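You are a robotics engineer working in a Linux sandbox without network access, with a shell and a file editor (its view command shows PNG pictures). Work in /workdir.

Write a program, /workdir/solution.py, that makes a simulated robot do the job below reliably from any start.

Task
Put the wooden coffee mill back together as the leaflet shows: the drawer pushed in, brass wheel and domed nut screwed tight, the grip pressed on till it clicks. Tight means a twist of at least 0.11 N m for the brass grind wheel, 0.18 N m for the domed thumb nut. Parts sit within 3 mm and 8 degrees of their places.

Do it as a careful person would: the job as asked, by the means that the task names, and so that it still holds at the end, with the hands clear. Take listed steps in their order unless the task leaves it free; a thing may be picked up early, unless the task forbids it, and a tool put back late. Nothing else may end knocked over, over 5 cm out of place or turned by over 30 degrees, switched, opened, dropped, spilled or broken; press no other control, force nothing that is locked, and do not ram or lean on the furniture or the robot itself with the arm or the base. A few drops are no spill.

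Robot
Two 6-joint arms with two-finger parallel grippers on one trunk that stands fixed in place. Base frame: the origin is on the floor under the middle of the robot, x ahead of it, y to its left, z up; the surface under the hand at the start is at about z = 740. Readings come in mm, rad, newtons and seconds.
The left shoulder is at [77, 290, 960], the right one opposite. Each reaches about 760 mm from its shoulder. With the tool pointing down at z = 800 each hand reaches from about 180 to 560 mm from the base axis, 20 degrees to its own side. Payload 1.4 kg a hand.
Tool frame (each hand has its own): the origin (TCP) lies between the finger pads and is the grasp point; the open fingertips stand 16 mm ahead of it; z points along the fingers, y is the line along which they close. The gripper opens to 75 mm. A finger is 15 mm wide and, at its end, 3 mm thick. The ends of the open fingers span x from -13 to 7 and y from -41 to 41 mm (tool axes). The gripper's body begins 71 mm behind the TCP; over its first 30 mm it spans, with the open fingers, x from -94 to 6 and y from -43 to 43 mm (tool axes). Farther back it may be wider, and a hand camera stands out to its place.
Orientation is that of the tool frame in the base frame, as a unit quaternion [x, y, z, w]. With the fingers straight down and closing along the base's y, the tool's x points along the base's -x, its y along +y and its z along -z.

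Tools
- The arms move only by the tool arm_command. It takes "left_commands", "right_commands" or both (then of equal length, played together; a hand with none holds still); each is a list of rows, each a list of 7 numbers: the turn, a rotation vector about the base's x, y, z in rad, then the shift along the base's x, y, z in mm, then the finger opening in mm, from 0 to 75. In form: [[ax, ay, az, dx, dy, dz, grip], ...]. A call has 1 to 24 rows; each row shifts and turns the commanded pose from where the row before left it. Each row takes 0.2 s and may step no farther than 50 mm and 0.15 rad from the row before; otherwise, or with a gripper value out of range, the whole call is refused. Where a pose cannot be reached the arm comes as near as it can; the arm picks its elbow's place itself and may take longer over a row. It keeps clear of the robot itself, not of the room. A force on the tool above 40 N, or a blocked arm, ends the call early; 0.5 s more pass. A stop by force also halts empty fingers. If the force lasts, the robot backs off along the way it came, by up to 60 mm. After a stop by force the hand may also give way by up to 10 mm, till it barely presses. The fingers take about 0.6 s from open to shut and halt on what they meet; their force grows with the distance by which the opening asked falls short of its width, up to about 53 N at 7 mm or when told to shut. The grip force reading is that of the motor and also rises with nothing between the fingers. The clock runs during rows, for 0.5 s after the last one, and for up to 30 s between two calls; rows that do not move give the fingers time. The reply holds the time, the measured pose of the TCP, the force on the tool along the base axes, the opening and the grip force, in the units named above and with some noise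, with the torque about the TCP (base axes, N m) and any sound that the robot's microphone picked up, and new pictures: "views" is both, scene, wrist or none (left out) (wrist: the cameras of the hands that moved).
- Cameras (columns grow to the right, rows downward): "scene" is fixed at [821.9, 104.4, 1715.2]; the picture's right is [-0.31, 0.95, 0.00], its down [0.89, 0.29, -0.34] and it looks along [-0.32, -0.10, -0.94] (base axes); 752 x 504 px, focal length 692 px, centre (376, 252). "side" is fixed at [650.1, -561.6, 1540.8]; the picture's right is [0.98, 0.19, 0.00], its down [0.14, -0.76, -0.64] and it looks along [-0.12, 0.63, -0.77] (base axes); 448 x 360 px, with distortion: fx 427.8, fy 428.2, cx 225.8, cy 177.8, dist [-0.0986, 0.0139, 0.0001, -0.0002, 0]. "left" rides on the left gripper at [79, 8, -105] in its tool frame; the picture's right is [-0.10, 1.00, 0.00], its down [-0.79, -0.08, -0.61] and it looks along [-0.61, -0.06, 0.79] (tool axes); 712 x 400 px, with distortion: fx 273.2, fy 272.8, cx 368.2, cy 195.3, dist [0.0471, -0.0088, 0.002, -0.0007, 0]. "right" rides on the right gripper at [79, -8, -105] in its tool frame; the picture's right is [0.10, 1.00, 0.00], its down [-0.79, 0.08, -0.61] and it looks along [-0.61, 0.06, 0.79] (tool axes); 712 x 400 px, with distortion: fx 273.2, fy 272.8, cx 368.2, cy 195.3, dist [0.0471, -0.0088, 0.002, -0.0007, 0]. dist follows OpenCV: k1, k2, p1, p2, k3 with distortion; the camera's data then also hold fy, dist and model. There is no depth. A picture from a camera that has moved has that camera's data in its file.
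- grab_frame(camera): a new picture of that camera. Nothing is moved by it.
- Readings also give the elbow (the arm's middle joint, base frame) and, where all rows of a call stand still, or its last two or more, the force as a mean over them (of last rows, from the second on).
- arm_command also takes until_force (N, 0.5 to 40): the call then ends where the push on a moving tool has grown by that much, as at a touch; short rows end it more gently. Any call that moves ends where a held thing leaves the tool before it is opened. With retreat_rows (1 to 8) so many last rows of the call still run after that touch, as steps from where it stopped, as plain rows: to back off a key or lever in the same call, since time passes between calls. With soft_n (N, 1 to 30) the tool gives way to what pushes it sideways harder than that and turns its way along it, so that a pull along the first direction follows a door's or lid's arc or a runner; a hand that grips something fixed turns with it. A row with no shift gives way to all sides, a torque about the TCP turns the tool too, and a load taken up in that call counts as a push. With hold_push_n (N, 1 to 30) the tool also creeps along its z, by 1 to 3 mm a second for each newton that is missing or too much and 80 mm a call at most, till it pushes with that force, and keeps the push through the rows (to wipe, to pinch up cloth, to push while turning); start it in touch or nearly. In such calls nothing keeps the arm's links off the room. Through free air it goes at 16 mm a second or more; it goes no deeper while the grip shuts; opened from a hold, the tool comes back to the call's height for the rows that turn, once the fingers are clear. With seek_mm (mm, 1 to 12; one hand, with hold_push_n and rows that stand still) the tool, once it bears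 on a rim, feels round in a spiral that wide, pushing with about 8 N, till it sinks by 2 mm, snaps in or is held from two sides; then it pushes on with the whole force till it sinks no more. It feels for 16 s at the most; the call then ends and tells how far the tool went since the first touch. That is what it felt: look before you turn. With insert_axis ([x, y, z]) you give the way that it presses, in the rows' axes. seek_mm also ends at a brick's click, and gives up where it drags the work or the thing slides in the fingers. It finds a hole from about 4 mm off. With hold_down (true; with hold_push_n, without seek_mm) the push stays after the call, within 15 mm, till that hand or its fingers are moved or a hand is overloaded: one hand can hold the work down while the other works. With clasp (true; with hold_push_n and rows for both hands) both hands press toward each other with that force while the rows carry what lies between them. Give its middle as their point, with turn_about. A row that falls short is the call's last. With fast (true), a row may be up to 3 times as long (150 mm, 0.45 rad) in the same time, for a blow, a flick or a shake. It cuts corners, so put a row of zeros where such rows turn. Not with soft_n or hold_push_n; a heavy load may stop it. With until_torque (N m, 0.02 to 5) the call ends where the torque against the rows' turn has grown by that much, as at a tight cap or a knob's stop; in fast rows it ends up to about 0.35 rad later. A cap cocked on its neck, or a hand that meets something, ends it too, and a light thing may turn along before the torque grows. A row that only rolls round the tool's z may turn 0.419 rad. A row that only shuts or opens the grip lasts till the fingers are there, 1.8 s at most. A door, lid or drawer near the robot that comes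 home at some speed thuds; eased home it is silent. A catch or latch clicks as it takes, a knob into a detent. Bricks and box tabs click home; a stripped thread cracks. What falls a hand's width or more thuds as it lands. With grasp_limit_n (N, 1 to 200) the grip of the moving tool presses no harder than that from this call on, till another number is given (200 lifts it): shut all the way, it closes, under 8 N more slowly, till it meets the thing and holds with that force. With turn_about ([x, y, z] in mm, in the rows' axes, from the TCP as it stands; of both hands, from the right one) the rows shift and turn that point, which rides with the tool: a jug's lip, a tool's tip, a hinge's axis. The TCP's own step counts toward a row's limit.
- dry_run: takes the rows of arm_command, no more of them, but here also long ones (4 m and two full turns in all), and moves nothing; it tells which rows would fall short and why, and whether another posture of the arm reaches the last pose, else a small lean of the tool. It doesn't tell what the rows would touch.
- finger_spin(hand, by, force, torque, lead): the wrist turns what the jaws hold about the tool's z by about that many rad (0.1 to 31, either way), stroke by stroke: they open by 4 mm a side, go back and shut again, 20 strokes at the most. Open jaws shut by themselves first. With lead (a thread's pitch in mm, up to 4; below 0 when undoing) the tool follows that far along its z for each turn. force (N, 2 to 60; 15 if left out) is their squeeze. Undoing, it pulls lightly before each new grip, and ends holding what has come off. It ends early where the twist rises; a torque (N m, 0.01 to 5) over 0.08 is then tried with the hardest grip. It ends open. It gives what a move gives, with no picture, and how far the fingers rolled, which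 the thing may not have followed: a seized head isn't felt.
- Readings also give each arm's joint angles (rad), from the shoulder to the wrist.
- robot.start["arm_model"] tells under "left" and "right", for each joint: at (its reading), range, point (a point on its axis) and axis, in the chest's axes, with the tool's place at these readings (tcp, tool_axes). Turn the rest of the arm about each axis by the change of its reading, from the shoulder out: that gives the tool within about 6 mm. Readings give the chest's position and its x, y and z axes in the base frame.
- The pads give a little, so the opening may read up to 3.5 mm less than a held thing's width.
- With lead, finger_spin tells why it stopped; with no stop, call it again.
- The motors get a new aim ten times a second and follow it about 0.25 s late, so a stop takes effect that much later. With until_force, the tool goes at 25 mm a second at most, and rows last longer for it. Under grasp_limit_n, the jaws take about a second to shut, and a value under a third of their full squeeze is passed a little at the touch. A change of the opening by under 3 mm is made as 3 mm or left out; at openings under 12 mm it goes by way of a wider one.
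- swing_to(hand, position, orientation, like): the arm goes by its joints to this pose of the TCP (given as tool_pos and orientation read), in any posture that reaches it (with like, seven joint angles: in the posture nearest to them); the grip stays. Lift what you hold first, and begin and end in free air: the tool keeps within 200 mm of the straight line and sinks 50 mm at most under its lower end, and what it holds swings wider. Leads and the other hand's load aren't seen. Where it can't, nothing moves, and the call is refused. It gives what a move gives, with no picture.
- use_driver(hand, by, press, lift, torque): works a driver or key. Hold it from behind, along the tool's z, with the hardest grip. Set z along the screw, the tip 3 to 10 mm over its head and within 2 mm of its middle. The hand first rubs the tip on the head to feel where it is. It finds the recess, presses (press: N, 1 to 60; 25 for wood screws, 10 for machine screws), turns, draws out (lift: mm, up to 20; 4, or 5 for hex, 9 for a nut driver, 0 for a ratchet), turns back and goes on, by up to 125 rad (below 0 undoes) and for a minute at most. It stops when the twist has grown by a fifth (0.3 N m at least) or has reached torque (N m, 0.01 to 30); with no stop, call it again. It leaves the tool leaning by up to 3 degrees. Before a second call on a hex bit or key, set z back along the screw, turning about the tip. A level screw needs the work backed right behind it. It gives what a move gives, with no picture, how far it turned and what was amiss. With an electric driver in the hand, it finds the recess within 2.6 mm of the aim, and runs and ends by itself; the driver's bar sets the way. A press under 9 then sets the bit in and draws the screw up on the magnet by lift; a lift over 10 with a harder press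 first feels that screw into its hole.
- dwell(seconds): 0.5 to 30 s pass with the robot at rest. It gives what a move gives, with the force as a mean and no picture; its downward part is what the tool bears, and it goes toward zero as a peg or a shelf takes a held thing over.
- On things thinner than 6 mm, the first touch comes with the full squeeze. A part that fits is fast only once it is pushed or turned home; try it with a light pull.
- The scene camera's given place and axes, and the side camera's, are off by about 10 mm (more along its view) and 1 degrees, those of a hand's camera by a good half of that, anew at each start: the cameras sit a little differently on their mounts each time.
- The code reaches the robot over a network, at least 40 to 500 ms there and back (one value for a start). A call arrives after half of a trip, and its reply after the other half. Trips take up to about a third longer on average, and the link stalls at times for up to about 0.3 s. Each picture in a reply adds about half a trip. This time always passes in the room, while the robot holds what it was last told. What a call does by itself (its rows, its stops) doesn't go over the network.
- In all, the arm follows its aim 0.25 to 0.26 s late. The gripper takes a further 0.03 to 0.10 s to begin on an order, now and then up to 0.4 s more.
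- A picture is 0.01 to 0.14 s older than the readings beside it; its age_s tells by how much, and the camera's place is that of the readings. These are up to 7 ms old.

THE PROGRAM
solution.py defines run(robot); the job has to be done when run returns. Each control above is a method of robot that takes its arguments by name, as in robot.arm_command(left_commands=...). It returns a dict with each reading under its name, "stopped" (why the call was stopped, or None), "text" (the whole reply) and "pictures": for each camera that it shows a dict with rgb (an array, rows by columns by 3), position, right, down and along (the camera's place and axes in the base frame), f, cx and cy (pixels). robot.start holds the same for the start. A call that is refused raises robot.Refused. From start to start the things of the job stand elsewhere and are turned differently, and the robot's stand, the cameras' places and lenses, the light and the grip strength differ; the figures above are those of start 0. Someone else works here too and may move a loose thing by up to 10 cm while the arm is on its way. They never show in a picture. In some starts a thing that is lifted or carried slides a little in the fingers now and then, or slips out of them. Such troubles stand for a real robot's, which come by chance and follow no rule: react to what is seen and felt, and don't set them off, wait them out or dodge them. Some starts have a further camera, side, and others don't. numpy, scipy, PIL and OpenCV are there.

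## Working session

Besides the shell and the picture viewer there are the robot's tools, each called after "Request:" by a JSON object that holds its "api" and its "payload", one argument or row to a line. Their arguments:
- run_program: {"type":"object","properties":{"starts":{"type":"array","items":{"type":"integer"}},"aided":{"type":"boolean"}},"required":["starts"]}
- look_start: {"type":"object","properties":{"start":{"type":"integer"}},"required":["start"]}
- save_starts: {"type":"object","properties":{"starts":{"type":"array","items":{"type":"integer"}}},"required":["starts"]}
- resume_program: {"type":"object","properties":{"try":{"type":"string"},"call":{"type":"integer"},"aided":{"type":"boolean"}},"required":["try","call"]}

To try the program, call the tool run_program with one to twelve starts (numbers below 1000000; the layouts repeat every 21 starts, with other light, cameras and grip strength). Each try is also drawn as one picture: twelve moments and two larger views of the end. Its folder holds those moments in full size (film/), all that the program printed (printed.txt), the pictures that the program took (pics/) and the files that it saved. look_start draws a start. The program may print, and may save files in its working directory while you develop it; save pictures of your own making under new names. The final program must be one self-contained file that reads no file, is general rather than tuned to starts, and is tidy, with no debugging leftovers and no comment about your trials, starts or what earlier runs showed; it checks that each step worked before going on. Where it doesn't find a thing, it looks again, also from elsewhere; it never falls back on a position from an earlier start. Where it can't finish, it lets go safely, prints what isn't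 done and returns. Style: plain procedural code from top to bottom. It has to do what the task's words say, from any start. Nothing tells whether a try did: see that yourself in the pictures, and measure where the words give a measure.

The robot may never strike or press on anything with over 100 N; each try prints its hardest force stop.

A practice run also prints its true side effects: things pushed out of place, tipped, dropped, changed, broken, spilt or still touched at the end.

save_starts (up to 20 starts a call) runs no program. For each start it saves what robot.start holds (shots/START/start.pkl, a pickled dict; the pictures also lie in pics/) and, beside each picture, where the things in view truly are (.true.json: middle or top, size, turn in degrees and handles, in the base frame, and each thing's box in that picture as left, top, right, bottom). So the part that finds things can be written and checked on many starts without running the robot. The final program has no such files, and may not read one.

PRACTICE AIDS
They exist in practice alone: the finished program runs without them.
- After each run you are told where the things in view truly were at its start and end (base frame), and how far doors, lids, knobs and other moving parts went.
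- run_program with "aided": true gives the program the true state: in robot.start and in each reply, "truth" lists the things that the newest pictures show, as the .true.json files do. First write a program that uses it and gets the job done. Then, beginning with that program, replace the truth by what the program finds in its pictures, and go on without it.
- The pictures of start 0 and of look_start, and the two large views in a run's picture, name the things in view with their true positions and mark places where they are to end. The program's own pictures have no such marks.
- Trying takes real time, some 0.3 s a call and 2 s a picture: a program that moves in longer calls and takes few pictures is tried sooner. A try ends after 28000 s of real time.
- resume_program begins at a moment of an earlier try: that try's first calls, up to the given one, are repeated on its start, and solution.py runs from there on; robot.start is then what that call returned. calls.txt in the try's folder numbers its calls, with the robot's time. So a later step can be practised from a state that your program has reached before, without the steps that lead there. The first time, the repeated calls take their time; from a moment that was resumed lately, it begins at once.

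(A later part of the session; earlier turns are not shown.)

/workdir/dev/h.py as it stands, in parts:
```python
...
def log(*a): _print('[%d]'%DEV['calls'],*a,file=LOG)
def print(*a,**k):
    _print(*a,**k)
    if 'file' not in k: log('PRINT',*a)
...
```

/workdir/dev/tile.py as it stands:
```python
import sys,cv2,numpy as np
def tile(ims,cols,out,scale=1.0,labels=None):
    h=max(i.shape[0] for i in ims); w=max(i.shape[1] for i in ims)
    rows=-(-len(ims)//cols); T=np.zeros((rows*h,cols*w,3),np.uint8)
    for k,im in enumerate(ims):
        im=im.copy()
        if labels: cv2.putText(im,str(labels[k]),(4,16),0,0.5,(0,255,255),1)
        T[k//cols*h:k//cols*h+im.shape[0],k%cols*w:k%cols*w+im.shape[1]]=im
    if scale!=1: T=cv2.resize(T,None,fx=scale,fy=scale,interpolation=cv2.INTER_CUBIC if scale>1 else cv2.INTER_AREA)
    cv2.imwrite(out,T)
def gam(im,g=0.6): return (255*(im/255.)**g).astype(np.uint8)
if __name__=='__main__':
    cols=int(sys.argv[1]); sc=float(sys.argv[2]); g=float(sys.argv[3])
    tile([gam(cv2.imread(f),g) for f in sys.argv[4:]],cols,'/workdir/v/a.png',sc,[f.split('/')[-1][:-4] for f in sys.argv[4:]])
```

Request:
{"api": "run_program", "payload": {
  "starts": [1,2,4,5,9,15],
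  "aided": true
}}

```text
start 1: the program ran to its end; ended at 1799 s after 807 calls; force stops 0; side effects: moulin grip is still touched; picture: runs/041_start1/film.png
truly, at the start (base frame, mm): table mill box middle [524.0, -15.0, 835.0], turned 87.0 degrees; cone burr middle [518.0, -150.0, 753.0], turned 118.0 degrees; ring burr middle [438.0, -157.0, 750.0], turned 74.0 degrees; white sleeve middle [528.0, -219.0, 751.0], turned 88.0 degrees; green hopper middle [437.0, -252.0, 764.0], turned 90.0 degrees; red lock ring middle [446.0, 145.0, 744.0], turned 80.0 degrees; black crank middle [547.0, 153.0, 751.0], turned 66.0 degrees; grounds tray middle [655.0, -159.0, 759.0], turned 21.0 degrees; brass grind wheel middle [458.0, 93.0, 746.0], turned 105.0 degrees; domed thumb nut middle [679.0, 117.0, 751.0], turned 68.0 degrees; wooden crank grip middle [734.0, 121.0, 759.0], turned 99.0 degrees; leaflet middle [261.0, -620.0, 873.0], turned 90.0 degrees; blue clock rim middle [490.0, -415.0, 749.0], turned 90.0 degrees; deck board middle [380.0, 730.0, 747.0], turned 180.0 degrees; tide clock case middle [515.0, -620.0, 760.0], turned 90.0 degrees
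truly, at the end (base frame, mm): table mill box middle [520.0, -18.0, 835.0], turned 87.0 degrees; cone burr middle [520.0, -17.0, 838.0], turned 142.0 degrees; ring burr middle [520.0, -18.0, 835.0], turned 42.0 degrees; white sleeve middle [520.0, -18.0, 862.0], turned 127.0 degrees; green hopper middle [520.0, -18.0, 855.0], turned 93.0 degrees; red lock ring middle [520.0, -19.0, 897.0], turned 61.0 degrees; black crank middle [523.0, 20.0, 912.0], turned 85.0 degrees; grounds tray middle [541.0, -19.0, 773.0], turned 87.0 degrees; brass grind wheel middle [520.0, -18.0, 887.0], turned 163.0 degrees; domed thumb nut middle [520.0, -18.0, 928.0], turned 61.0 degrees; wooden crank grip middle [533.0, 56.0, 947.0], turned 102.0 degrees; leaflet middle [269.0, 2.0, 873.0], turned 88.0 degrees; blue clock rim middle [490.0, -415.0, 749.0], turned 90.0 degrees
Trying again, as the grip does not go on.
Trying again, as the mill is not where it was.
Trying again, as the grip does not go on.
FAILED in grip 807 n(hand, name, turn + CRANK_LEAD * (name == CRANK))
    ~~~~~~^^^^^^^^^^^^^^^^^^^^^^^^^^^^^^^^^^^^^^^^^^^^^^^^^
  File "solution.py", line 1887, in g
    r=f(*a,**k)
  File "solution.py", line 1502, in set_on
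    raise Trouble(f"the {name} does not go on")
<run_path>.Trouble: the grip does not go on

start 2: the program ran to its end; ended at 870 s after 415 calls; force stops 0; side effects: moulin burr is still touched; picture: runs/041_start2/film.png
truly, at the start (base frame, mm): table mill box middle [452.0, -7.0, 835.0], turned 80.0 degrees; cone burr middle [516.0, -125.0, 753.0], turned 66.0 degrees; ring burr middle [414.0, -128.0, 750.0], turned 80.0 degrees; white sleeve middle [632.0, -144.0, 751.0], turned 119.0 degrees; green hopper middle [426.0, -232.0, 764.0], turned 107.0 degrees; red lock ring middle [406.0, 151.0, 744.0], turned 77.0 degrees; black crank middle [574.0, 118.0, 751.0], turned 98.0 degrees; grounds tray middle [717.0, -169.0, 759.0], turned 12.0 degrees; brass grind wheel middle [474.0, 122.0, 746.0], turned 94.0 degrees; domed thumb nut middle [661.0, -20.0, 751.0], turned 79.0 degrees; wooden crank grip middle [496.0, 192.0, 759.0], turned 55.0 degrees; leaflet middle [261.0, -620.0, 873.0], turned 90.0 degrees; leaflet middle [261.0, -10.0, 873.0], turned 90.0 degrees; blue clock rim middle [490.0, -415.0, 749.0], turned 90.0 degrees; tide clock case middle [515.0, -620.0, 760.0], turned 90.0 degrees
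truly, at the end (base frame, mm): table mill box middle [450.0, -8.0, 835.0], turned 75.0 degrees; cone burr middle [451.0, -8.0, 838.0], turned 103.0 degrees; ring burr middle [454.0, -7.0, 850.0], turned 57.0 degrees; white sleeve middle [632.0, -144.0, 751.0], turned 119.0 degrees; green hopper middle [426.0, -232.0, 764.0], turned 107.0 degrees; red lock ring middle [406.0, 151.0, 744.0], turned 77.0 degrees; black crank middle [574.0, 118.0, 751.0], turned 98.0 degrees; grounds tray middle [470.0, -14.0, 773.0], turned 75.0 degrees; brass grind wheel middle [474.0, 122.0, 746.0], turned 94.0 degrees; domed thumb nut middle [661.0, -20.0, 751.0], turned 79.0 degrees; wooden crank grip middle [496.0, 192.0, 759.0], turned 55.0 degrees; leaflet middle [261.0, -10.0, 873.0], turned 90.0 degrees; blue clock rim middle [490.0, -415.0, 749.0], turned 90.0 degrees; red clock hand middle [634.0, -393.0, 746.0], turned 160.0 degrees
Trying again, as the ring burr does not go on.
Trying again, as the ring burr does not go on.
Trying again, as the ring burr does not go on.
FAILED in ring_burr 415 d, name, turn + CRANK_LEAD * (name == CRANK))
    ~~~~~~^^^^^^^^^^^^^^^^^^^^^^^^^^^^^^^^^^^^^^^^^^^^^^^^^
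  File "solution.py", line 1887, in g
    r=f(*a,**k)
  File "solution.py", line 1502, in set_on
    raise Trouble(f"the {name} does not go on")
<run_path>.Trouble: the ring burr does not go on

start 4: the program ran to its end; ended at 1080 s after 407 calls; force stops 0; side effects: none; picture: runs/041_start4/film.png
truly, at the start (base frame, mm): table mill box middle [464.0, 9.0, 835.0], turned 95.0 degrees; cone burr middle [641.0, 3.0, 753.0], turned 61.0 degrees; ring burr middle [456.0, -99.0, 750.0], turned 87.0 degrees; white sleeve middle [534.0, -237.0, 751.0], turned 67.0 degrees; green hopper middle [452.0, -217.0, 764.0], turned 91.0 degrees; red lock ring middle [482.0, 209.0, 744.0], turned 79.0 degrees; black crank middle [538.0, 175.0, 751.0], turned 91.0 degrees; grounds tray middle [707.0, -144.0, 759.0], turned 22.0 degrees; brass grind wheel middle [452.0, 121.0, 746.0], turned 123.0 degrees; domed thumb nut middle [607.0, 90.0, 751.0], turned 126.0 degrees; wooden crank grip middle [724.0, 163.0, 759.0], turned 91.0 degrees; leaflet middle [267.0, -3.0, 873.0], turned 90.0 degrees; deck board middle [380.0, 730.0, 747.0], turned 180.0 degrees; blue clock rim middle [490.0, -415.0, 749.0], turned 90.0 degrees; deck board middle [380.0, 820.0, 747.0], turned 180.0 degrees
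truly, at the end (base frame, mm): table mill box middle [463.0, 0.0, 835.0], turned 86.0 degrees; cone burr middle [463.0, 0.0, 838.0], turned 84.0 degrees; ring burr middle [463.0, 1.0, 835.0], turned 74.0 degrees; white sleeve middle [463.0, 0.0, 862.0], turned -140.0 degrees; green hopper middle [463.0, 0.0, 855.0], turned 88.0 degrees; red lock ring middle [482.0, 209.0, 744.0], turned 79.0 degrees; black crank middle [538.0, 175.0, 751.0], turned 91.0 degrees; grounds tray middle [484.0, -2.0, 773.0], turned 86.0 degrees; brass grind wheel middle [463.0, 0.0, 887.0], turned 163.0 degrees; domed thumb nut middle [607.0, 90.0, 751.0], turned 126.0 degrees; wooden crank grip middle [724.0, 163.0, 759.0], turned 91.0 degrees; blue clock rim middle [490.0, -415.0, 749.0], turned 90.0 degrees; leaflet middle [261.0, -620.0, 873.0], turned 90.0 degrees; tide clock case middle [515.0, -620.0, 760.0], turned 90.0 degrees; red clock hand middle [633.0, -393.0, 746.0], turned 160.0 degrees; clock cell middle [644.0, -485.0, 755.0], turned 90.0 degrees
Trying again, as the fingers do not get down to the drawer.
Trying again, as the fingers have missed the sleeve.
   [403] STOP stopped in row 2 (left hand): the held thing left the tool; the commanded pose is now the measured one
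Trying again, as the fingers have missed the brass wheel.
   [404] STOP stopped in row 6 (left hand): the held thing left the tool; the commanded pose is now the measured one
Trying again, as the left arm was stopped on its way.
Trying again, as no hand can take the brass wheel.
FAILED in brass_wheel 407 olution.py", line 1942, in run
    attempt(f,*a); checkpoint(name)
    ~~~~~~~^^^^^^
  File "solution.py", line 1790, in attempt
    return step(*args)
  File "solution.py", line 1758, in fit_part
    raise Trouble(f"no hand can take the {name}")
<run_path>.Trouble: no hand can take the brass wheel

start 5: the program ran to its end; ended at 921 s after 372 calls; force stops 0; side effects: none; picture: runs/041_start5/film.png
truly, at the start (base frame, mm): table mill box middle [484.0, -11.0, 835.0], turned 79.0 degrees; cone burr middle [610.0, -86.0, 753.0], turned 124.0 degrees; ring burr middle [456.0, -158.0, 750.0], turned 98.0 degrees; white sleeve middle [576.0, -138.0, 751.0], turned 95.0 degrees; green hopper middle [455.0, -261.0, 764.0], turned 76.0 degrees; red lock ring middle [553.0, 112.0, 744.0], turned 104.0 degrees; black crank middle [487.0, 161.0, 751.0], turned 94.0 degrees; grounds tray middle [650.0, -213.0, 759.0], turned -17.0 degrees; brass grind wheel middle [420.0, 111.0, 746.0], turned 88.0 degrees; domed thumb nut middle [566.0, 163.0, 751.0], turned 64.0 degrees; wooden crank grip middle [543.0, 216.0, 759.0], turned 121.0 degrees; leaflet middle [261.0, -620.0, 873.0], turned 90.0 degrees; blue clock rim middle [490.0, -415.0, 749.0], turned 90.0 degrees; deck board middle [380.0, 730.0, 747.0], turned 180.0 degrees; tide clock case middle [515.0, -620.0, 760.0], turned 90.0 degrees
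truly, at the end (base frame, mm): table mill box middle [455.0, 5.0, 835.0], turned 78.0 degrees; cone burr middle [454.0, 5.0, 838.0], turned 153.0 degrees; ring burr middle [455.0, 5.0, 835.0], turned 112.0 degrees; white sleeve middle [454.0, 5.0, 862.0], turned 116.0 degrees; green hopper middle [455.0, 5.0, 855.0], turned 83.0 degrees; red lock ring middle [553.0, 112.0, 744.0], turned 104.0 degrees; black crank middle [487.0, 161.0, 751.0], turned 94.0 degrees; grounds tray middle [475.0, 0.0, 773.0], turned 78.0 degrees; brass grind wheel middle [455.0, 5.0, 887.0], turned 154.0 degrees; domed thumb nut middle [566.0, 163.0, 751.0], turned 64.0 degrees; wooden crank grip middle [543.0, 216.0, 759.0], turned 121.0 degrees; blue clock rim middle [490.0, -415.0, 749.0], turned 90.0 degrees; leaflet middle [261.0, -620.0, 873.0], turned 90.0 degrees; red clock hand middle [633.0, -393.0, 746.0], turned 160.0 degrees; tide clock case middle [515.0, -620.0, 760.0], turned 90.0 degrees; clock cell middle [644.0, -485.0, 755.0], turned 90.0 degrees
   [364] STOP stopped in row 18 (left hand): the held thing left the tool; the commanded pose is now the measured one
Trying again, as the fingers have missed the brass wheel.
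Trying again, as no hand can take the brass wheel.
Trying again, as no hand can take the brass wheel.
FAILED in brass_wheel 372 olution.py", line 1942, in run
    attempt(f,*a); checkpoint(name)
    ~~~~~~~^^^^^^
  File "solution.py", line 1790, in attempt
    return step(*args)
  File "solution.py", line 1758, in fit_part
    raise Trouble(f"no hand can take the {name}")
<run_path>.Trouble: no hand can take the brass wheel

start 9: the program ran to its end; ended at 899 s after 406 calls; force stops 0; side effects: none; picture: runs/041_start9/film.png
truly, at the start (base frame, mm): table mill box middle [483.0, -19.0, 835.0], turned 82.0 degrees; cone burr middle [612.0, -36.0, 753.0], turned 112.0 degrees; ring burr middle [439.0, -134.0, 750.0], turned 74.0 degrees; white sleeve middle [565.0, -184.0, 751.0], turned 92.0 degrees; green hopper middle [471.0, -228.0, 764.0], turned 83.0 degrees; red lock ring middle [440.0, 207.0, 744.0], turned 82.0 degrees; black crank middle [504.0, 142.0, 751.0], turned 98.0 degrees; grounds tray middle [644.0, -218.0, 759.0], turned 28.0 degrees; brass grind wheel middle [426.0, 112.0, 746.0], turned 100.0 degrees; domed thumb nut middle [693.0, 45.0, 751.0], turned 114.0 degrees; wooden crank grip middle [567.0, 108.0, 759.0], turned 73.0 degrees; leaflet middle [261.0, -620.0, 873.0], turned 90.0 degrees; leaflet middle [278.0, -25.0, 873.0], turned 86.0 degrees; blue clock rim middle [490.0, -415.0, 749.0], turned 90.0 degrees; tide clock case middle [515.0, -620.0, 760.0], turned 90.0 degrees
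truly, at the end (base frame, mm): table mill box middle [468.0, -20.0, 835.0], turned 82.0 degrees; cone burr middle [467.0, -20.0, 838.0], turned 101.0 degrees; ring burr middle [468.0, -20.0, 835.0], turned 27.0 degrees; white sleeve middle [468.0, -20.0, 862.0], turned 131.0 degrees; green hopper middle [468.0, -19.0, 855.0], turned 86.0 degrees; red lock ring middle [440.0, 207.0, 744.0], turned 82.0 degrees; black crank middle [504.0, 142.0, 751.0], turned 98.0 degrees; grounds tray middle [488.0, -24.0, 773.0], turned 83.0 degrees; brass grind wheel middle [468.0, -20.0, 887.0], turned 149.0 degrees; domed thumb nut middle [693.0, 45.0, 751.0], turned 114.0 degrees; wooden crank grip middle [567.0, 108.0, 759.0], turned 73.0 degrees; blue clock rim middle [490.0, -415.0, 749.0], turned 90.0 degrees; leaflet middle [261.0, -620.0, 873.0], turned 90.0 degrees; red clock hand middle [633.0, -393.0, 746.0], turned 160.0 degrees; tide clock case middle [515.0, -620.0, 760.0], turned 90.0 degrees; clock cell middle [644.0, -485.0, 755.0], turned 90.0 degrees
   [400] STOP stopped in row 2 (left hand): the held thing left the tool; the commanded pose is now the measured one
Trying again, as the fingers have missed the brass wheel.
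Trying again, as no hand can take the brass wheel.
Trying again, as no hand can take the brass wheel.
FAILED in brass_wheel 406 olution.py", line 1942, in run
    attempt(f,*a); checkpoint(name)
    ~~~~~~~^^^^^^
  File "solution.py", line 1790, in attempt
    return step(*args)
  File "solution.py", line 1758, in fit_part
    raise Trouble(f"no hand can take the {name}")
<run_path>.Trouble: no hand can take the brass wheel

start 15: the program ran to its end; ended at 1150 s after 540 calls; force stops 0; side effects: none; picture: runs/041_start15/film.png
truly, at the start (base frame, mm): table mill box middle [465.0, -2.0, 835.0], turned 105.0 degrees; cone burr middle [542.0, -165.0, 753.0], turned 119.0 degrees; ring burr middle [423.0, -125.0, 750.0], turned 100.0 degrees; white sleeve middle [563.0, -219.0, 751.0], turned 114.0 degrees; green hopper middle [450.0, -230.0, 764.0], turned 110.0 degrees; red lock ring middle [550.0, 218.0, 744.0], turned 88.0 degrees; black crank middle [573.0, 107.0, 751.0], turned 85.0 degrees; grounds tray middle [633.0, -86.0, 759.0], turned 12.0 degrees; brass grind wheel middle [428.0, 121.0, 746.0], turned 81.0 degrees; domed thumb nut middle [693.0, 26.0, 751.0], turned 108.0 degrees; wooden crank grip middle [491.0, 234.0, 759.0], turned 123.0 degrees; leaflet middle [261.0, -620.0, 873.0], turned 90.0 degrees; leaflet middle [261.0, -10.0, 873.0], turned 90.0 degrees; blue clock rim middle [490.0, -415.0, 749.0], turned 90.0 degrees; tide clock case middle [515.0, -620.0, 760.0], turned 90.0 degrees; clock cell middle [644.0, -485.0, 755.0], turned 90.0 degrees
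truly, at the end (base frame, mm): table mill box middle [340.0, 402.0, 835.0], turned 173.0 degrees; cone burr middle [340.0, 402.0, 838.0], turned -169.0 degrees; ring burr middle [341.0, 402.0, 835.0], turned 154.0 degrees; white sleeve middle [340.0, 402.0, 862.0], turned 163.0 degrees; green hopper middle [340.0, 402.0, 855.0], turned 159.0 degrees; red lock ring middle [550.0, 218.0, 744.0], turned 88.0 degrees; black crank middle [573.0, 107.0, 751.0], turned 85.0 degrees; grounds tray middle [343.0, 425.0, 773.0], turned 173.0 degrees; brass grind wheel middle [340.0, 402.0, 887.0], turned -156.0 degrees; domed thumb nut middle [693.0, 26.0, 751.0], turned 108.0 degrees; wooden crank grip middle [491.0, 234.0, 759.0], turned 123.0 degrees; blue clock rim middle [490.0, -415.0, 749.0], turned 90.0 degrees; leaflet middle [261.0, -620.0, 873.0], turned 90.0 degrees; red clock hand middle [633.0, -393.0, 746.0], turned 160.0 degrees; tide clock case middle [515.0, -620.0, 760.0], turned 90.0 degrees; clock cell middle [644.0, -485.0, 755.0], turned 90.0 degrees
Trying again, as the hopper does not go on.
Trying again, as the hopper does not go on.
   [525] STOP stopped in row 18 (left hand): the held thing left the tool; the commanded pose is now the measured one
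Trying again, as the fingers have missed the brass wheel.
The mill box is not seen on the table.
Trying again, as no hand can take the brass wheel.
The mill box is not seen on the table.
Trying again, as no hand can take the brass wheel.
The mill box is not seen on the table.
FAILED in brass_wheel 540 olution.py", line 1942, in run
    attempt(f,*a); checkpoint(name)
    ~~~~~~~^^^^^^
  File "solution.py", line 1790, in attempt
    return step(*args)
  File "solution.py", line 1758, in fit_part
    raise Trouble(f"no hand can take the {name}")
<run_path>.Trouble: no hand can take the brass wheel
```

```bash
cd /workdir/runs; grep -v "^\[[0-9]*\]    fit 9\|located" 041_start1/log.txt | cut -c1-200 | awk '!(/fit 1  [a-z ]* [01]\.[0-9]*\/[0-9]* d/ && ++c[$1]>2)' | sed -n 1,260p | cut -c1-170 | head -150
```

```text
[75]    fit 17  mill box 0.91/8613 d[ 0.5  1.5 -0.3] 0.4
[75]    fit 34  mill box 0.77/18073 d[-0.   0.2 -0.1] 0.1
[76]    fit 34  leaflet 0.86/3574 d[-3.1 -1.7  3.2] 0.3
[76]    fit 18  mill box 0.79/8929 d[ 0.  -0.1  0.1] 0.0 leaflet 0.83/2264 d[0.  0.2 0.4] 0.0
[76]    fit 18  mill box 0.79/8932 d[0. 0. 0.] 0.0 leaflet 0.83/2271 d[ 0.1 -0.   0.1] 0.0 hopper 0.79/1620 d[-0.1  0.2  0.1] 0.3 drawer 0.79/1751 d[-0.4 -0.8  0.8] 0.3 r
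[76]    fit 35  mill box 0.78/18380 d[-0.   0.2 -0.1] 0.0 leaflet 0.84/3983 d[ 0.   0.3 -0.1] 0.0 hopper 0.80/2740 d[ 0.1  0.4 -0.1] 0.4 drawer 0.78/3739 d[ 0.2  0.2 -0. 
[77] survey errors [2.5 1.4 1.  1.6 1.4 0.4 0.3 0.6 1.4 0.9]
[78] CK cal call 78 t 168.3 cpu 35
[78] withdraw None
[79]    fit 1  mill box 0.83/300 d[-0.2 -0.2 -0. ] 0.2
[79]    fit 1  hopper 0.80/143 d[-0.2  0.  -0. ] 0.7
[79] shift [0. 0.] -40
[81]    fit 1  mill box 0.81/610 d[1.2 0.5 1. ] 0.5
[81]    fit 1  mill box 0.81/610 d[-1.7  0.5  1. ] 0.5
[83]   shut at [69.8 -0.1 72.1]
[87]    fit 1  mill box 0.62/630 d[-0.1  1.6  0.7] 3.8
[87]    fit 1  mill box 0.62/627 d[-0.1  1.6  0.7] 0.8
[90]    fit 1  mill box 0.64/632 d[0.  0.2 0.6] 0.1
[90]    fit 1  mill box 0.64/632 d[0.  0.2 0.6] 0.1
[93]    fit 1  mill box 0.78/607 d[0.4 0.8 0.6] 0.2
[93]    fit 1  mill box 0.78/610 d[-1.1  0.8  0.6] 0.2
[95] shifted [0.3 1.6] 0.2 TRUE mill box [0. 0. 0.] yaw 0.0 tilt 0 | mill [524. -14.] 48.0 0
[95] take drawer right hd 21 p 31 [ 656.9 -180.6  740. ] cpu 45
[97]    fit 1  drawer 0.75/519 d[1.1 0.5 0.2] 0.1
[97]    fit 1  drawer 0.75/519 d[-0.4  0.5  0.2] 0.1
[100]   shut at [16.  14.4 28.8]
[102] took drawer gap 28.8
[106]    fit 2  mill box 0.58/916 d[-0.2 -2.  -0.7] 0.1 drawer 0.81/559 d[-0.5 -0.4 -0.3] 0.5
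[107]   drawer [   0.8 -141.7   25.9] yaw -0.2 lean 0.3 TRUE drawer [  -0.2 -141.9   25. ] yaw -1.0 tilt 0 | mill [524. -14.] 48.0 0
[118]    fit 2  mill box 0.59/1001 d[-0.2  1.5 -0.1] 0.4 drawer 0.74/295 d[-0.1 -0.6 -0.2] 0.4
[119]   drawer [ -2.  -93.9  14.9] yaw -0.7 lean 0.4 TRUE drawer [ -0.5 -93.7  14. ] yaw -1.0 tilt 0 | mill [524. -14.] 48.0 0
[128]    fit 1  mill box 0.50/783 d[ 0.4 -1.2 -0.5] 0.5
[128]    fit 1  mill box 0.50/783 d[ 0.4 -1.2 -0.5] 0.5
[129] home [  0.  -43.5  14. ] yaw 0.0 lean 0.0 TRUE drawer [ -1.1 -44.8  14. ] yaw 0.0 tilt 0 | mill [524. -14.] 48.0 0
[130] CK drawer call 130 t 263.4 cpu 46
[130] withdraw None
[132]    fit 1  mill box 0.83/312 d[-0.7  0.1 -0. ] 0.2
[132]    fit 1  hopper 0.74/145 d[-0.1 -0.2 -0. ] 0.1
[132] shift [0.6 0.2] 40
[134]    fit 1  mill box 0.75/606 d[0.5 0.4 0.6] 0.1
[134]    fit 1  mill box 0.75/607 d[-1.   0.4  0.6] 0.1
[137]   shut at [70.5  1.  71.6]
[141]    fit 1  mill box 0.72/618 d[0.8 0.1 0.6] 0.6
[141]    fit 1  mill box 0.72/614 d[-0.6  0.1  0.6] 0.6
[144]    fit 1  mill box 0.78/624 d[-0.5 -0.2  1. ] 0.3
[144]    fit 1  mill box 0.77/624 d[-1.9  1.2  1. ] 0.4
[146] shifted [-4.  -3.5] -0.1 TRUE mill box [0. 0. 0.] yaw 0.0 tilt 0 | mill [520. -18.] 87.0 0
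[147] CK rest call 147 t 299.7 cpu 51
[147] withdraw None
[148]    fit 1  mill box 0.83/288 d[-0.4 -0.2 -0. ] 0.3
[148]    fit 1  hopper 0.80/147 d[-0.  -0.1 -0. ] 0.2
[148] take cone burr right hd 15 p 40 [ 512.  -149.4  740. ] cpu 51
[150]    fit 1  cone burr 0.90/114 d[ 0.6  1.  -0.6] 0.0
[150]    fit 1  cone burr 0.90/114 d[ 0.6  1.  -0.6] 0.0
[152]   shut at [15.6  0.2 26.9]
[154] took cone burr gap 15.9
[154]   ease 131
[160]    fit 2  mill box 0.87/245 d[-1.3 -0.8 -0.5] 0.2
[160]    fit 2  mill box 0.85/248 d[ 1.   0.3 -0.6] 0.1 spindle 0.75/88 d[ 0.9  0.8 -0.3] 0.0 cone burr 0.96/140 d[-0.4 -0.7  0.8] 0.4
[160]   hold [ -2.1   1.3 204.1] yaw -69.8 lean 1.0 tip [-0.1  0.6]
[176]   lower True [ 1.  -0.1 86.4] yaw -70.0 lean 0.4 TRUE cone burr [ 0.  0. 85.] yaw 55.0 tilt 1 | mill [520. -18.] 87.0 0
[180]    fit 2  cone burr 0.90/63 d[-0.1  0.   0.2] 0.1
[181] seated cone burr 2.2 [ 0.4  0.2 87.2] yaw -70.0 lean 0.1 TRUE cone burr [ 0.  0. 85.] yaw 55.0 tilt 0 | mill [520. -18.] 87.0 0
[182] CK cone_burr call 182 t 361.3 cpu 52
[182] withdraw None
[185]    fit 1  mill box 0.84/276 d[ 0.2  0.3 -0. ] 0.1
[185]    fit 1  hopper 0.79/148 d[-0.  -0.1 -0. ] 0.0
[185] take ring burr right hd 65 p 37 [ 433.  -156.4  740. ] cpu 53
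[187]    fit 1  ring burr 0.83/142 d[ 0.7  2.8 -0.9] 0.0
[187]    fit 1  ring burr 0.83/141 d[ 0.7  1.4 -1. ] 0.0
[190]   shut at [ 9.8  0.4 21.7]
[192] took ring burr gap 42.9
[192]   ease 113
[198]    fit 2  mill box 0.82/296 d[-1.3 -0.8 -0.1] 0.1
[198]    fit 2  mill box 0.81/291 d[ 2.3  1.2 -1.8] 0.1 spindle 0.91/80 d[ 2.9  1.3 -0.5] 0.0 ring burr 0.97/237 d[1.5 0.5 0.1] 0.3
[198]   hold [ -2.6   2.5 202.8] yaw -120.0 lean 0.6 tip [0.6 0.1]
[212]   lower True [ 0.5 -0.6 87.8] yaw -119.8 lean 0.4 TRUE ring burr [ 0.1 -1.  86. ] yaw -45.0 tilt 0 | mill [520. -18.] 87.0 0
[216]    fit 2  ring burr 0.85/164 d[-0.7  0.1 -0.1] 0.2
[217] seated ring burr 1.9 [-0.  -0.  86.9] yaw -119.8 lean 0.2 TRUE ring burr [ 0.1 -1.  85. ] yaw -45.0 tilt 0 | mill [520. -18.] 87.0 0
[218] CK ring_burr call 218 t 428.5 cpu 54
[218] withdraw None
[221]    fit 1  mill box 0.83/276 d[-0.4 -0.  -0. ] 0.1
[221]    fit 1  hopper 0.83/145 d[-0.   0.1 -0. ] 0.2
[221] take sleeve right hd -5 p 37 [ 522.7 -219.   740. ] cpu 54
[223]    fit 1  sleeve 0.92/62 d[ 0.4 -0.2 -0.1] 0.0
[223]    fit 1  sleeve 0.92/62 d[ 0.4 -0.2 -0.1] 0.0
[226]   shut at [ 9.8 -0.7 20.5]
[228] took sleeve gap 14.7
[228]   ease 127
[234]    fit 2  mill box 0.92/234 d[-1.4 -0.4 -0.8] 0.1
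[234]    fit 2  mill box 0.93/230 d[ 0.4 -0.  -0.2] 0.1 spindle 0.89/91 d[-0.1  0.8 -0.2] 0.0 sleeve 0.91/81 d[ 1.7  0.3 -0.7] 0.8
[234]   hold [ -2.   -0.6 204.7] yaw -50.3 lean 1.0 tip [-0.5  0.8]
[247]   lower True [  0.6   0.1 112.1] yaw -50.0 lean 0.2 TRUE sleeve [  0.   0. 111.] yaw 40.0 tilt 1 | mill [520. -18.] 87.0 0
[251]    fit 2  sleeve 0.94/108 d[-0.1 -1.2  1.2] 0.7
[252] seated sleeve 2.2 [ -0.6   0.4 113.2] yaw -50.0 lean 0.7 TRUE sleeve [  0.   0. 111.] yaw 40.0 tilt 0 | mill [520. -18.] 87.0 0
[253] CK sleeve call 253 t 491.5 cpu 55
[253] withdraw None
[256]    fit 1  mill box 0.81/281 d[ 0.4  0.2 -0. ] 0.1
[256]    fit 1  hopper 0.80/145 d[-0.  0. -0.] 0.1
[256] take hopper right hd 76 p 37 [ 432.  -251.5  740. ] cpu 55
[258]    fit 1  hopper 0.70/541 d[1.  0.5 0.7] 0.1
[258]    fit 1  hopper 0.71/539 d[-0.4 -0.9  0.7] 0.1
[260]   shut at [30.  -0.5 47.5]
[262] took hopper gap 19.5
[262]   ease 120
[268]    fit 2  mill box 0.83/345 d[-0.   0.1 -0.4] 0.1
[268]    fit 2  mill box 0.82/342 d[ 0.4  0.4 -0.2] 0.2 spindle 0.85/60 d[1.2 0.4 0.1] 0.0 hopper 0.74/650 d[ 0.2 -0.6  0.1] 2.1
[268]   hold [ -3.5   0.1 202.3] yaw 1.6 lean 1.0 tip [ 0.8 -0. ]
[282]   lower True [-0.2 -1.  91.7] yaw -0.2 lean 0.1 TRUE hopper [ 0.1 -1.  91. ] yaw 6.0 tilt 1 | mill [520. -18.] 87.0 0
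[286]    fit 2  hopper 0.81/680 d[-0.1  0.1 -0.8] 4.9
[287] seated hopper 0.2 [ 0.1 -0.7 91.2] yaw 4.7 lean 0.4 TRUE hopper [ 0.1 -1.  91. ] yaw 6.0 tilt 0 | mill [520. -18.] 87.0 0
[288] CK hopper call 288 t 557.5 cpu 56
[288] withdraw None
[291]    fit 1  mill box 0.92/222 d[-0.2 -0.5 -0. ] 0.1
[291]    fit 1  crank 0.94/68 d[ 0.  0. -0.] 0.0
[291] take brass wheel left hd -55 p 40 [452.4  92.7 740. ] cpu 57
[293]    fit 1  brass wheel 0.91/97 d[ 0.7 -1.4  0.4] 0.0
[293]    fit 1  brass wheel 0.90/97 d[-0.6  1.2  0.2] 0.0
[298]   shut at [ 6.9 -0.7 17. ]
[300] took brass wheel gap 30.3
[300]   ease 126
[306]    fit 2  mill box 0.73/369 d[-0.   1.3  1.3] 0.2
[306]    fit 2  mill box 0.74/374 d[-0.2  0.   0.1] 0.0 spindle 0.94/85 d[1.1 0.4 0. ] 0.0 brass wheel 0.94/121 d[-0.9  0.5 -0.1] 0.1
[306]   hold [ -0.4  -2.2 197.2] yaw -30.2 lean 0.9 tip [1.3 0.4]
[314]   lower True [ -0.3  -1.9 152.3] yaw -29.9 lean 0.5 TRUE brass wheel [ -0.1   2.  153. ] yaw 76.0 tilt 0 | mill [520. -18.] 87.0 0
[316]   strokes [ 37.   17.8 -87.2]
[350]   twist False  
[354]   twist False  
[358]   twist False  
[362]   twist False  
[366]   twist False  
[371]   twist True TRUE brass wheel [  0.   0. 141.] yaw 76.0 tilt 0 | mill [520. -18.] 87.0 0 
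[376]   twist True TRUE brass wheel [  0.   0. 141.] yaw 76.0 tilt 0 | mill [520. -18.] 87.0 0 
[381]    fit 2  brass wheel 0.82/133 d[-0.7  0.9  1.5] 0.9
[382] seated brass wheel -0.5 [  1.3  -0.6 140.5] yaw -94.7 lean 0.9 TRUE brass wheel [  0.   0. 141.] yaw 76.0 tilt 0 | mill [520. -18.] 87.0 0
[383] CK brass_wheel call 383 t 900.4 cpu 59
[383] withdraw None
[386]    fit 1  mill box 0.93/223 d[ 0.  -0.9 -0. ] 0.3
[386]    fit 1  crank 0.94/66 d[-0. -0. -0.] 0.0
[386] take lock ring right hd 60 p 40 [440.  144.8 740. ] cpu 59
[391]    fit 1  lock ring 0.99/68 d[-0.   1.8 -1.3] 0.0
[391]    fit 1  lock ring 1.00/68 d[ 1.4  1.8 -1.2] 0.0
[394]   shut at [ 6.4 -0.8 16.6]
[396] took lock ring gap 21.0
[396]   ease 116
[402]    fit 2  mill box 0.87/267 d[ 0.7 -0.3 -0.2] 0.2
[402]    fit 2  mill box 0.87/275 d[ 0.3  0.4 -0.1] 0.1 spindle 0.98/83 d[ 0.7 -0.1 -0.4] 0.0 lock ring 0.93/87 d[ 0.2 -0.9  0.7] 0.7
[402]   hold [ -1.    2.8 204.5] yaw -104.9 lean 0.8 tip [ 0.5 -0.4]
[411]   lower True [  0.5  -0.5 153.2] yaw -105.1 lean 0.2 TRUE lock ring [  0.1  -1.  153. ] yaw -24.0 tilt 1 | mill [520. -18.] 87.0 0
[415]    fit 2  lock ring 0.86/105 d[-0.7  1.4  0.3] 0.4
```

```bash
cd /workdir/dev; cat > lg.py <<'E'
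import sys,re,glob
# lg.py run start from to [f]  (f: with fit lines)
d=glob.glob('/workdir/runs/%03d_start%s'%(int(sys.argv[1]),sys.argv[2]))[0]; a,b=int(sys.argv[3]),int(sys.argv[4]); mode=sys.argv[5] if len(sys.argv)>5 else ''
if 't' in mode:
    for l in open(d+'/trace.txt'):
        if a<=int(l.split()[0])<=b: print(re.sub(r' +',' ',l.rstrip())[:190])
else:
  for l in open(d+'/log.txt'):
    m=re.match(r'\[(\d+)\]',l)
    if m and a<=int(m[1])<=b and ('f' in mode or ' fit ' not in l) and 'withdraw None' not in l and not ('twist False' in l): print(re.sub(r' +',' ',l.rstrip()).replace('mill box','mill')[:210])
E
python3 lg.py 41 1 415 560; python3 lg.py 41 1 560 660 f | grep -v "fit 1"
```

```text
[416] seated lock ring -0.7 [ 1. 0.3 152.7] yaw -105.1 lean 0.4 TRUE lock ring [ 0.1 -1. 153. ] yaw -24.0 tilt 0 | mill [520. -18.] 87.0 0
[417] CK lock_ring call 417 t 964.6 cpu 60
[420] take crank left hd -49 p 40 [525.6 119.3 740. ] cpu 61
[425] shut at [11. -0. 21.]
[427] took crank gap 19.5
[427] ease 129
[433] hold [ 0.3 -0.7 205.3] yaw 5.4 lean 0.5 tip [-1.1 -0.7]
[437] lower False [ -0.6 -0.2 190.6] yaw 4.0 lean 0.4 TRUE crank [ -1. -0.4 188. ] yaw 2.0 tilt 0 | mill [520. -18.] 87.0 0
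[440] hold [ -1.7 -0.8 201.3] yaw 1.4 lean 0.6 tip [-0.2 -0.5]
[446] lower False [ -0.8 -0.7 189.8] yaw 3.9 lean 0.3 TRUE crank [ -1. -0.7 189. ] yaw 4.0 tilt 0 | mill [520. -18.] 87.0 0
[449] hold [ -1.4 -0.8 199.9] yaw 3.9 lean 0.2 tip [ 0.1 -0.5]
[453] lower False [ -0.8 -1. 189.2] yaw 4.0 lean 0.1 TRUE crank [ -1. -0.7 188. ] yaw 4.0 tilt 0 | mill [520. -18.] 87.0 0
[456] hold [ -1. -1.3 201.6] yaw 4.3 lean 0.3 tip [ 0.1 -0.4]
[463] lower True [ -0. -0.5 162.2] yaw 3.9 lean 0.2 TRUE crank [ 0. 0. 161.] yaw 3.0 tilt 0 | mill [520. -18.] 87.0 0
[468] seated crank 0.3 [ -0.5 -0.3 161.8] yaw 3.9 lean 2.8 TRUE crank [ 0. 0. 155.] yaw 3.0 tilt 4 | mill [520. -18.] 87.0 0
[469] CK crank call 469 t 1041.8 cpu 62
[472] take domed nut left hd -25 p 40 [673.3 117.5 740. ] cpu 63
[480] unsettled [-0.7 -1.1 -1.2]
[480] shut at [ 6.1 1.2 16.5]
[482] took domed nut gap 24.9
[482] ease 126
[489] hold [ -2.2 3.3 200.2] yaw -65.1 lean 1.0 tip [1.4 0.2]
[496] lower True [ 0.9 -0.5 183.6] yaw -65.0 lean 0.5 TRUE domed nut [ 0. 0. 183.] yaw 3.0 tilt 0 | mill [520. -18.] 87.0 0
[498] strokes [ 43. 17.5 -87.5]
[570] twist True TRUE domed nut [ 0. 0. 177.] yaw -25.0 tilt 0 | mill [520. -18.] 87.0 0 TRUE crank [ 0.1 0.3 161. ] yaw -2.0 tilt 0 | mill [520. -18.] 87.0 0
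[576] twist True TRUE domed nut [ 0. 0. 177.] yaw -26.0 tilt 0 | mill [520. -18.] 87.0 0 TRUE crank [ 0.1 0.3 161. ] yaw -2.0 tilt 0 | mill [520. -18.] 87.0 0
[581] fit 2 domed nut 0.90/116 d[0.2 0.2 0.2] 0.6
[582] seated domed nut 0.2 [ 0.6 -1.5 177.2] yaw -130.4 lean 0.6 TRUE domed nut [ 0. 0. 177.] yaw -26.0 tilt 0 | mill [520. -18.] 87.0 0
[583] CK domed_nut call 583 t 1441.2 cpu 64
[587] take grip left hd -25 p 52 [728.5 122.3 740. ] cpu 65
[593] shut at [20.1 0. 26.3]
[595] took grip gap 27.0
[595] ease 136
[601] fit 2 mill 0.97/38 d[ 0.4 -0.7 -0.6] 0.1
[601] fit 2 mill 0.94/36 d[-0.3 0.5 0.1] 0.0 crank 0.32/314 d[-1.6 0.7 0.1] 1.2 grip 0.75/138 d[-0.3 0.2 -0.3] 0.2
[601] hold [ 76.9 6.7 196.6] yaw -89.9 lean 0.5 tip [-0. -0.]
[605] lower False [ 77. 1.2 184.1] yaw -90.0 lean 1.4 TRUE grip [ 75. 1.9 182. ] yaw 8.0 tilt 1 | mill [520. -18.] 87.0 0
[608] fit 2 mill 0.90/42 d[ 2.1 0.5 -0.2] 0.0
[608] fit 2 mill 0.97/40 d[ 0.3 0.2 -0.2] 0.0 crank 0.30/302 d[ 1.2 -1.2 -0.2] 0.7 grip 0.73/142 d[-0.4 0.7 0. ] 0.8
[608] hold [ 77.3 4.2 192.3] yaw -90.0 lean 0.2 tip [-0. 0.]
[613] lower False [ 73.7 -1.3 184.8] yaw -90.2 lean 1.5 TRUE grip [ 72.3 -3.2 183. ] yaw 8.0 tilt 2 | mill [520. -18.] 87.0 0
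[616] fit 2 mill 1.00/23 d[-0.5 -0.4 -0.4] 0.1
[616] fit 2 mill 0.95/21 d[-0.3 0.2 -0.1] 0.0 crank 0.33/321 d[-1.7 0.6 0.3] 1.7 grip 0.72/138 d[ 0.5 0.4 -0.2] 1.3
[616] hold [ 73. -0.7 192.8] yaw -90.6 lean 0.8 tip [-0. 0.]
[620] lower False [ 74.3 -1.4 185.1] yaw -90.1 lean 1.3 TRUE grip [ 73.3 -4.2 183. ] yaw 8.0 tilt 2 | mill [520. -18.] 87.0 0
[623] fit 2 mill 1.00/18 d[ 1. -0.3 0.4] 0.3
[623] fit 2 mill 0.95/21 d[-0.2 0.3 0. ] 0.2 crank 0.31/319 d[1. 0.1 0. ] 0.8 grip 0.72/141 d[ 0.5 -0.2 0.2] 0.5
[623] hold [ 74.8 -1.3 193.5] yaw -90.6 lean 0.6 tip [-0. 0.]
[629] lower False [ 75.2 -2. 185.1] yaw -90.0 lean 1.2 TRUE grip [ 74.3 -4.1 183. ] yaw 9.0 tilt 2 | mill [520. -18.] 87.0 0
[632] fit 2 mill 0.93/15 d[-0. -0.2 -0.1] 0.0
[632] fit 2 mill 0.94/17 d[-0.3 0.3 -0. ] 0.3 crank 0.31/324 d[-1. 1.1 0.1] 1.6 grip 0.75/134 d[ 0.2 -0.4 -0. ] 1.0
[632] hold [ 75. -2.5 193.9] yaw -89.7 lean 1.5 tip [-0. -0.]
[638] lower False [ 76.3 -1. 183.3] yaw -90.0 lean 0.7 TRUE grip [ 76.3 -3. 182. ] yaw 8.0 tilt 1 | mill [520. -18.] 87.0 0
[639] PRINT Trying again, as the grip does not go on.
[647] put down [728.7 121.2 740.9]
[649] take grip left hd -30 p 55 [730.2 121.4 740. ] cpu 67
[656] shut at [21. 0.6 26.2]
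[658] took grip gap 27.0
[658] ease 136
```

```bash
cd /workdir/runs/041_start1; ls ov_*c601* ov_*c433* ov_*c449*; python3 ../../dev/tile.py 2 0.7 1 $(ls ov_*c601* | tail -2) $(ls ov_*c449* | tail -2)
```

```text
ov_073_c433_box_left.jpg
ov_074_c433_box_right.jpg
ov_075_c433_box_left.jpg
ov_076_c433_box_right.jpg
ov_081_c449_box_left.jpg
ov_082_c449_box_right.jpg
ov_083_c449_box_left.jpg
ov_084_c449_box_right.jpg
ov_101_c601_box_left.jpg
ov_102_c601_box_right.jpg
ov_103_c601_box_left.jpg
ov_104_c601_box_right.jpg
```

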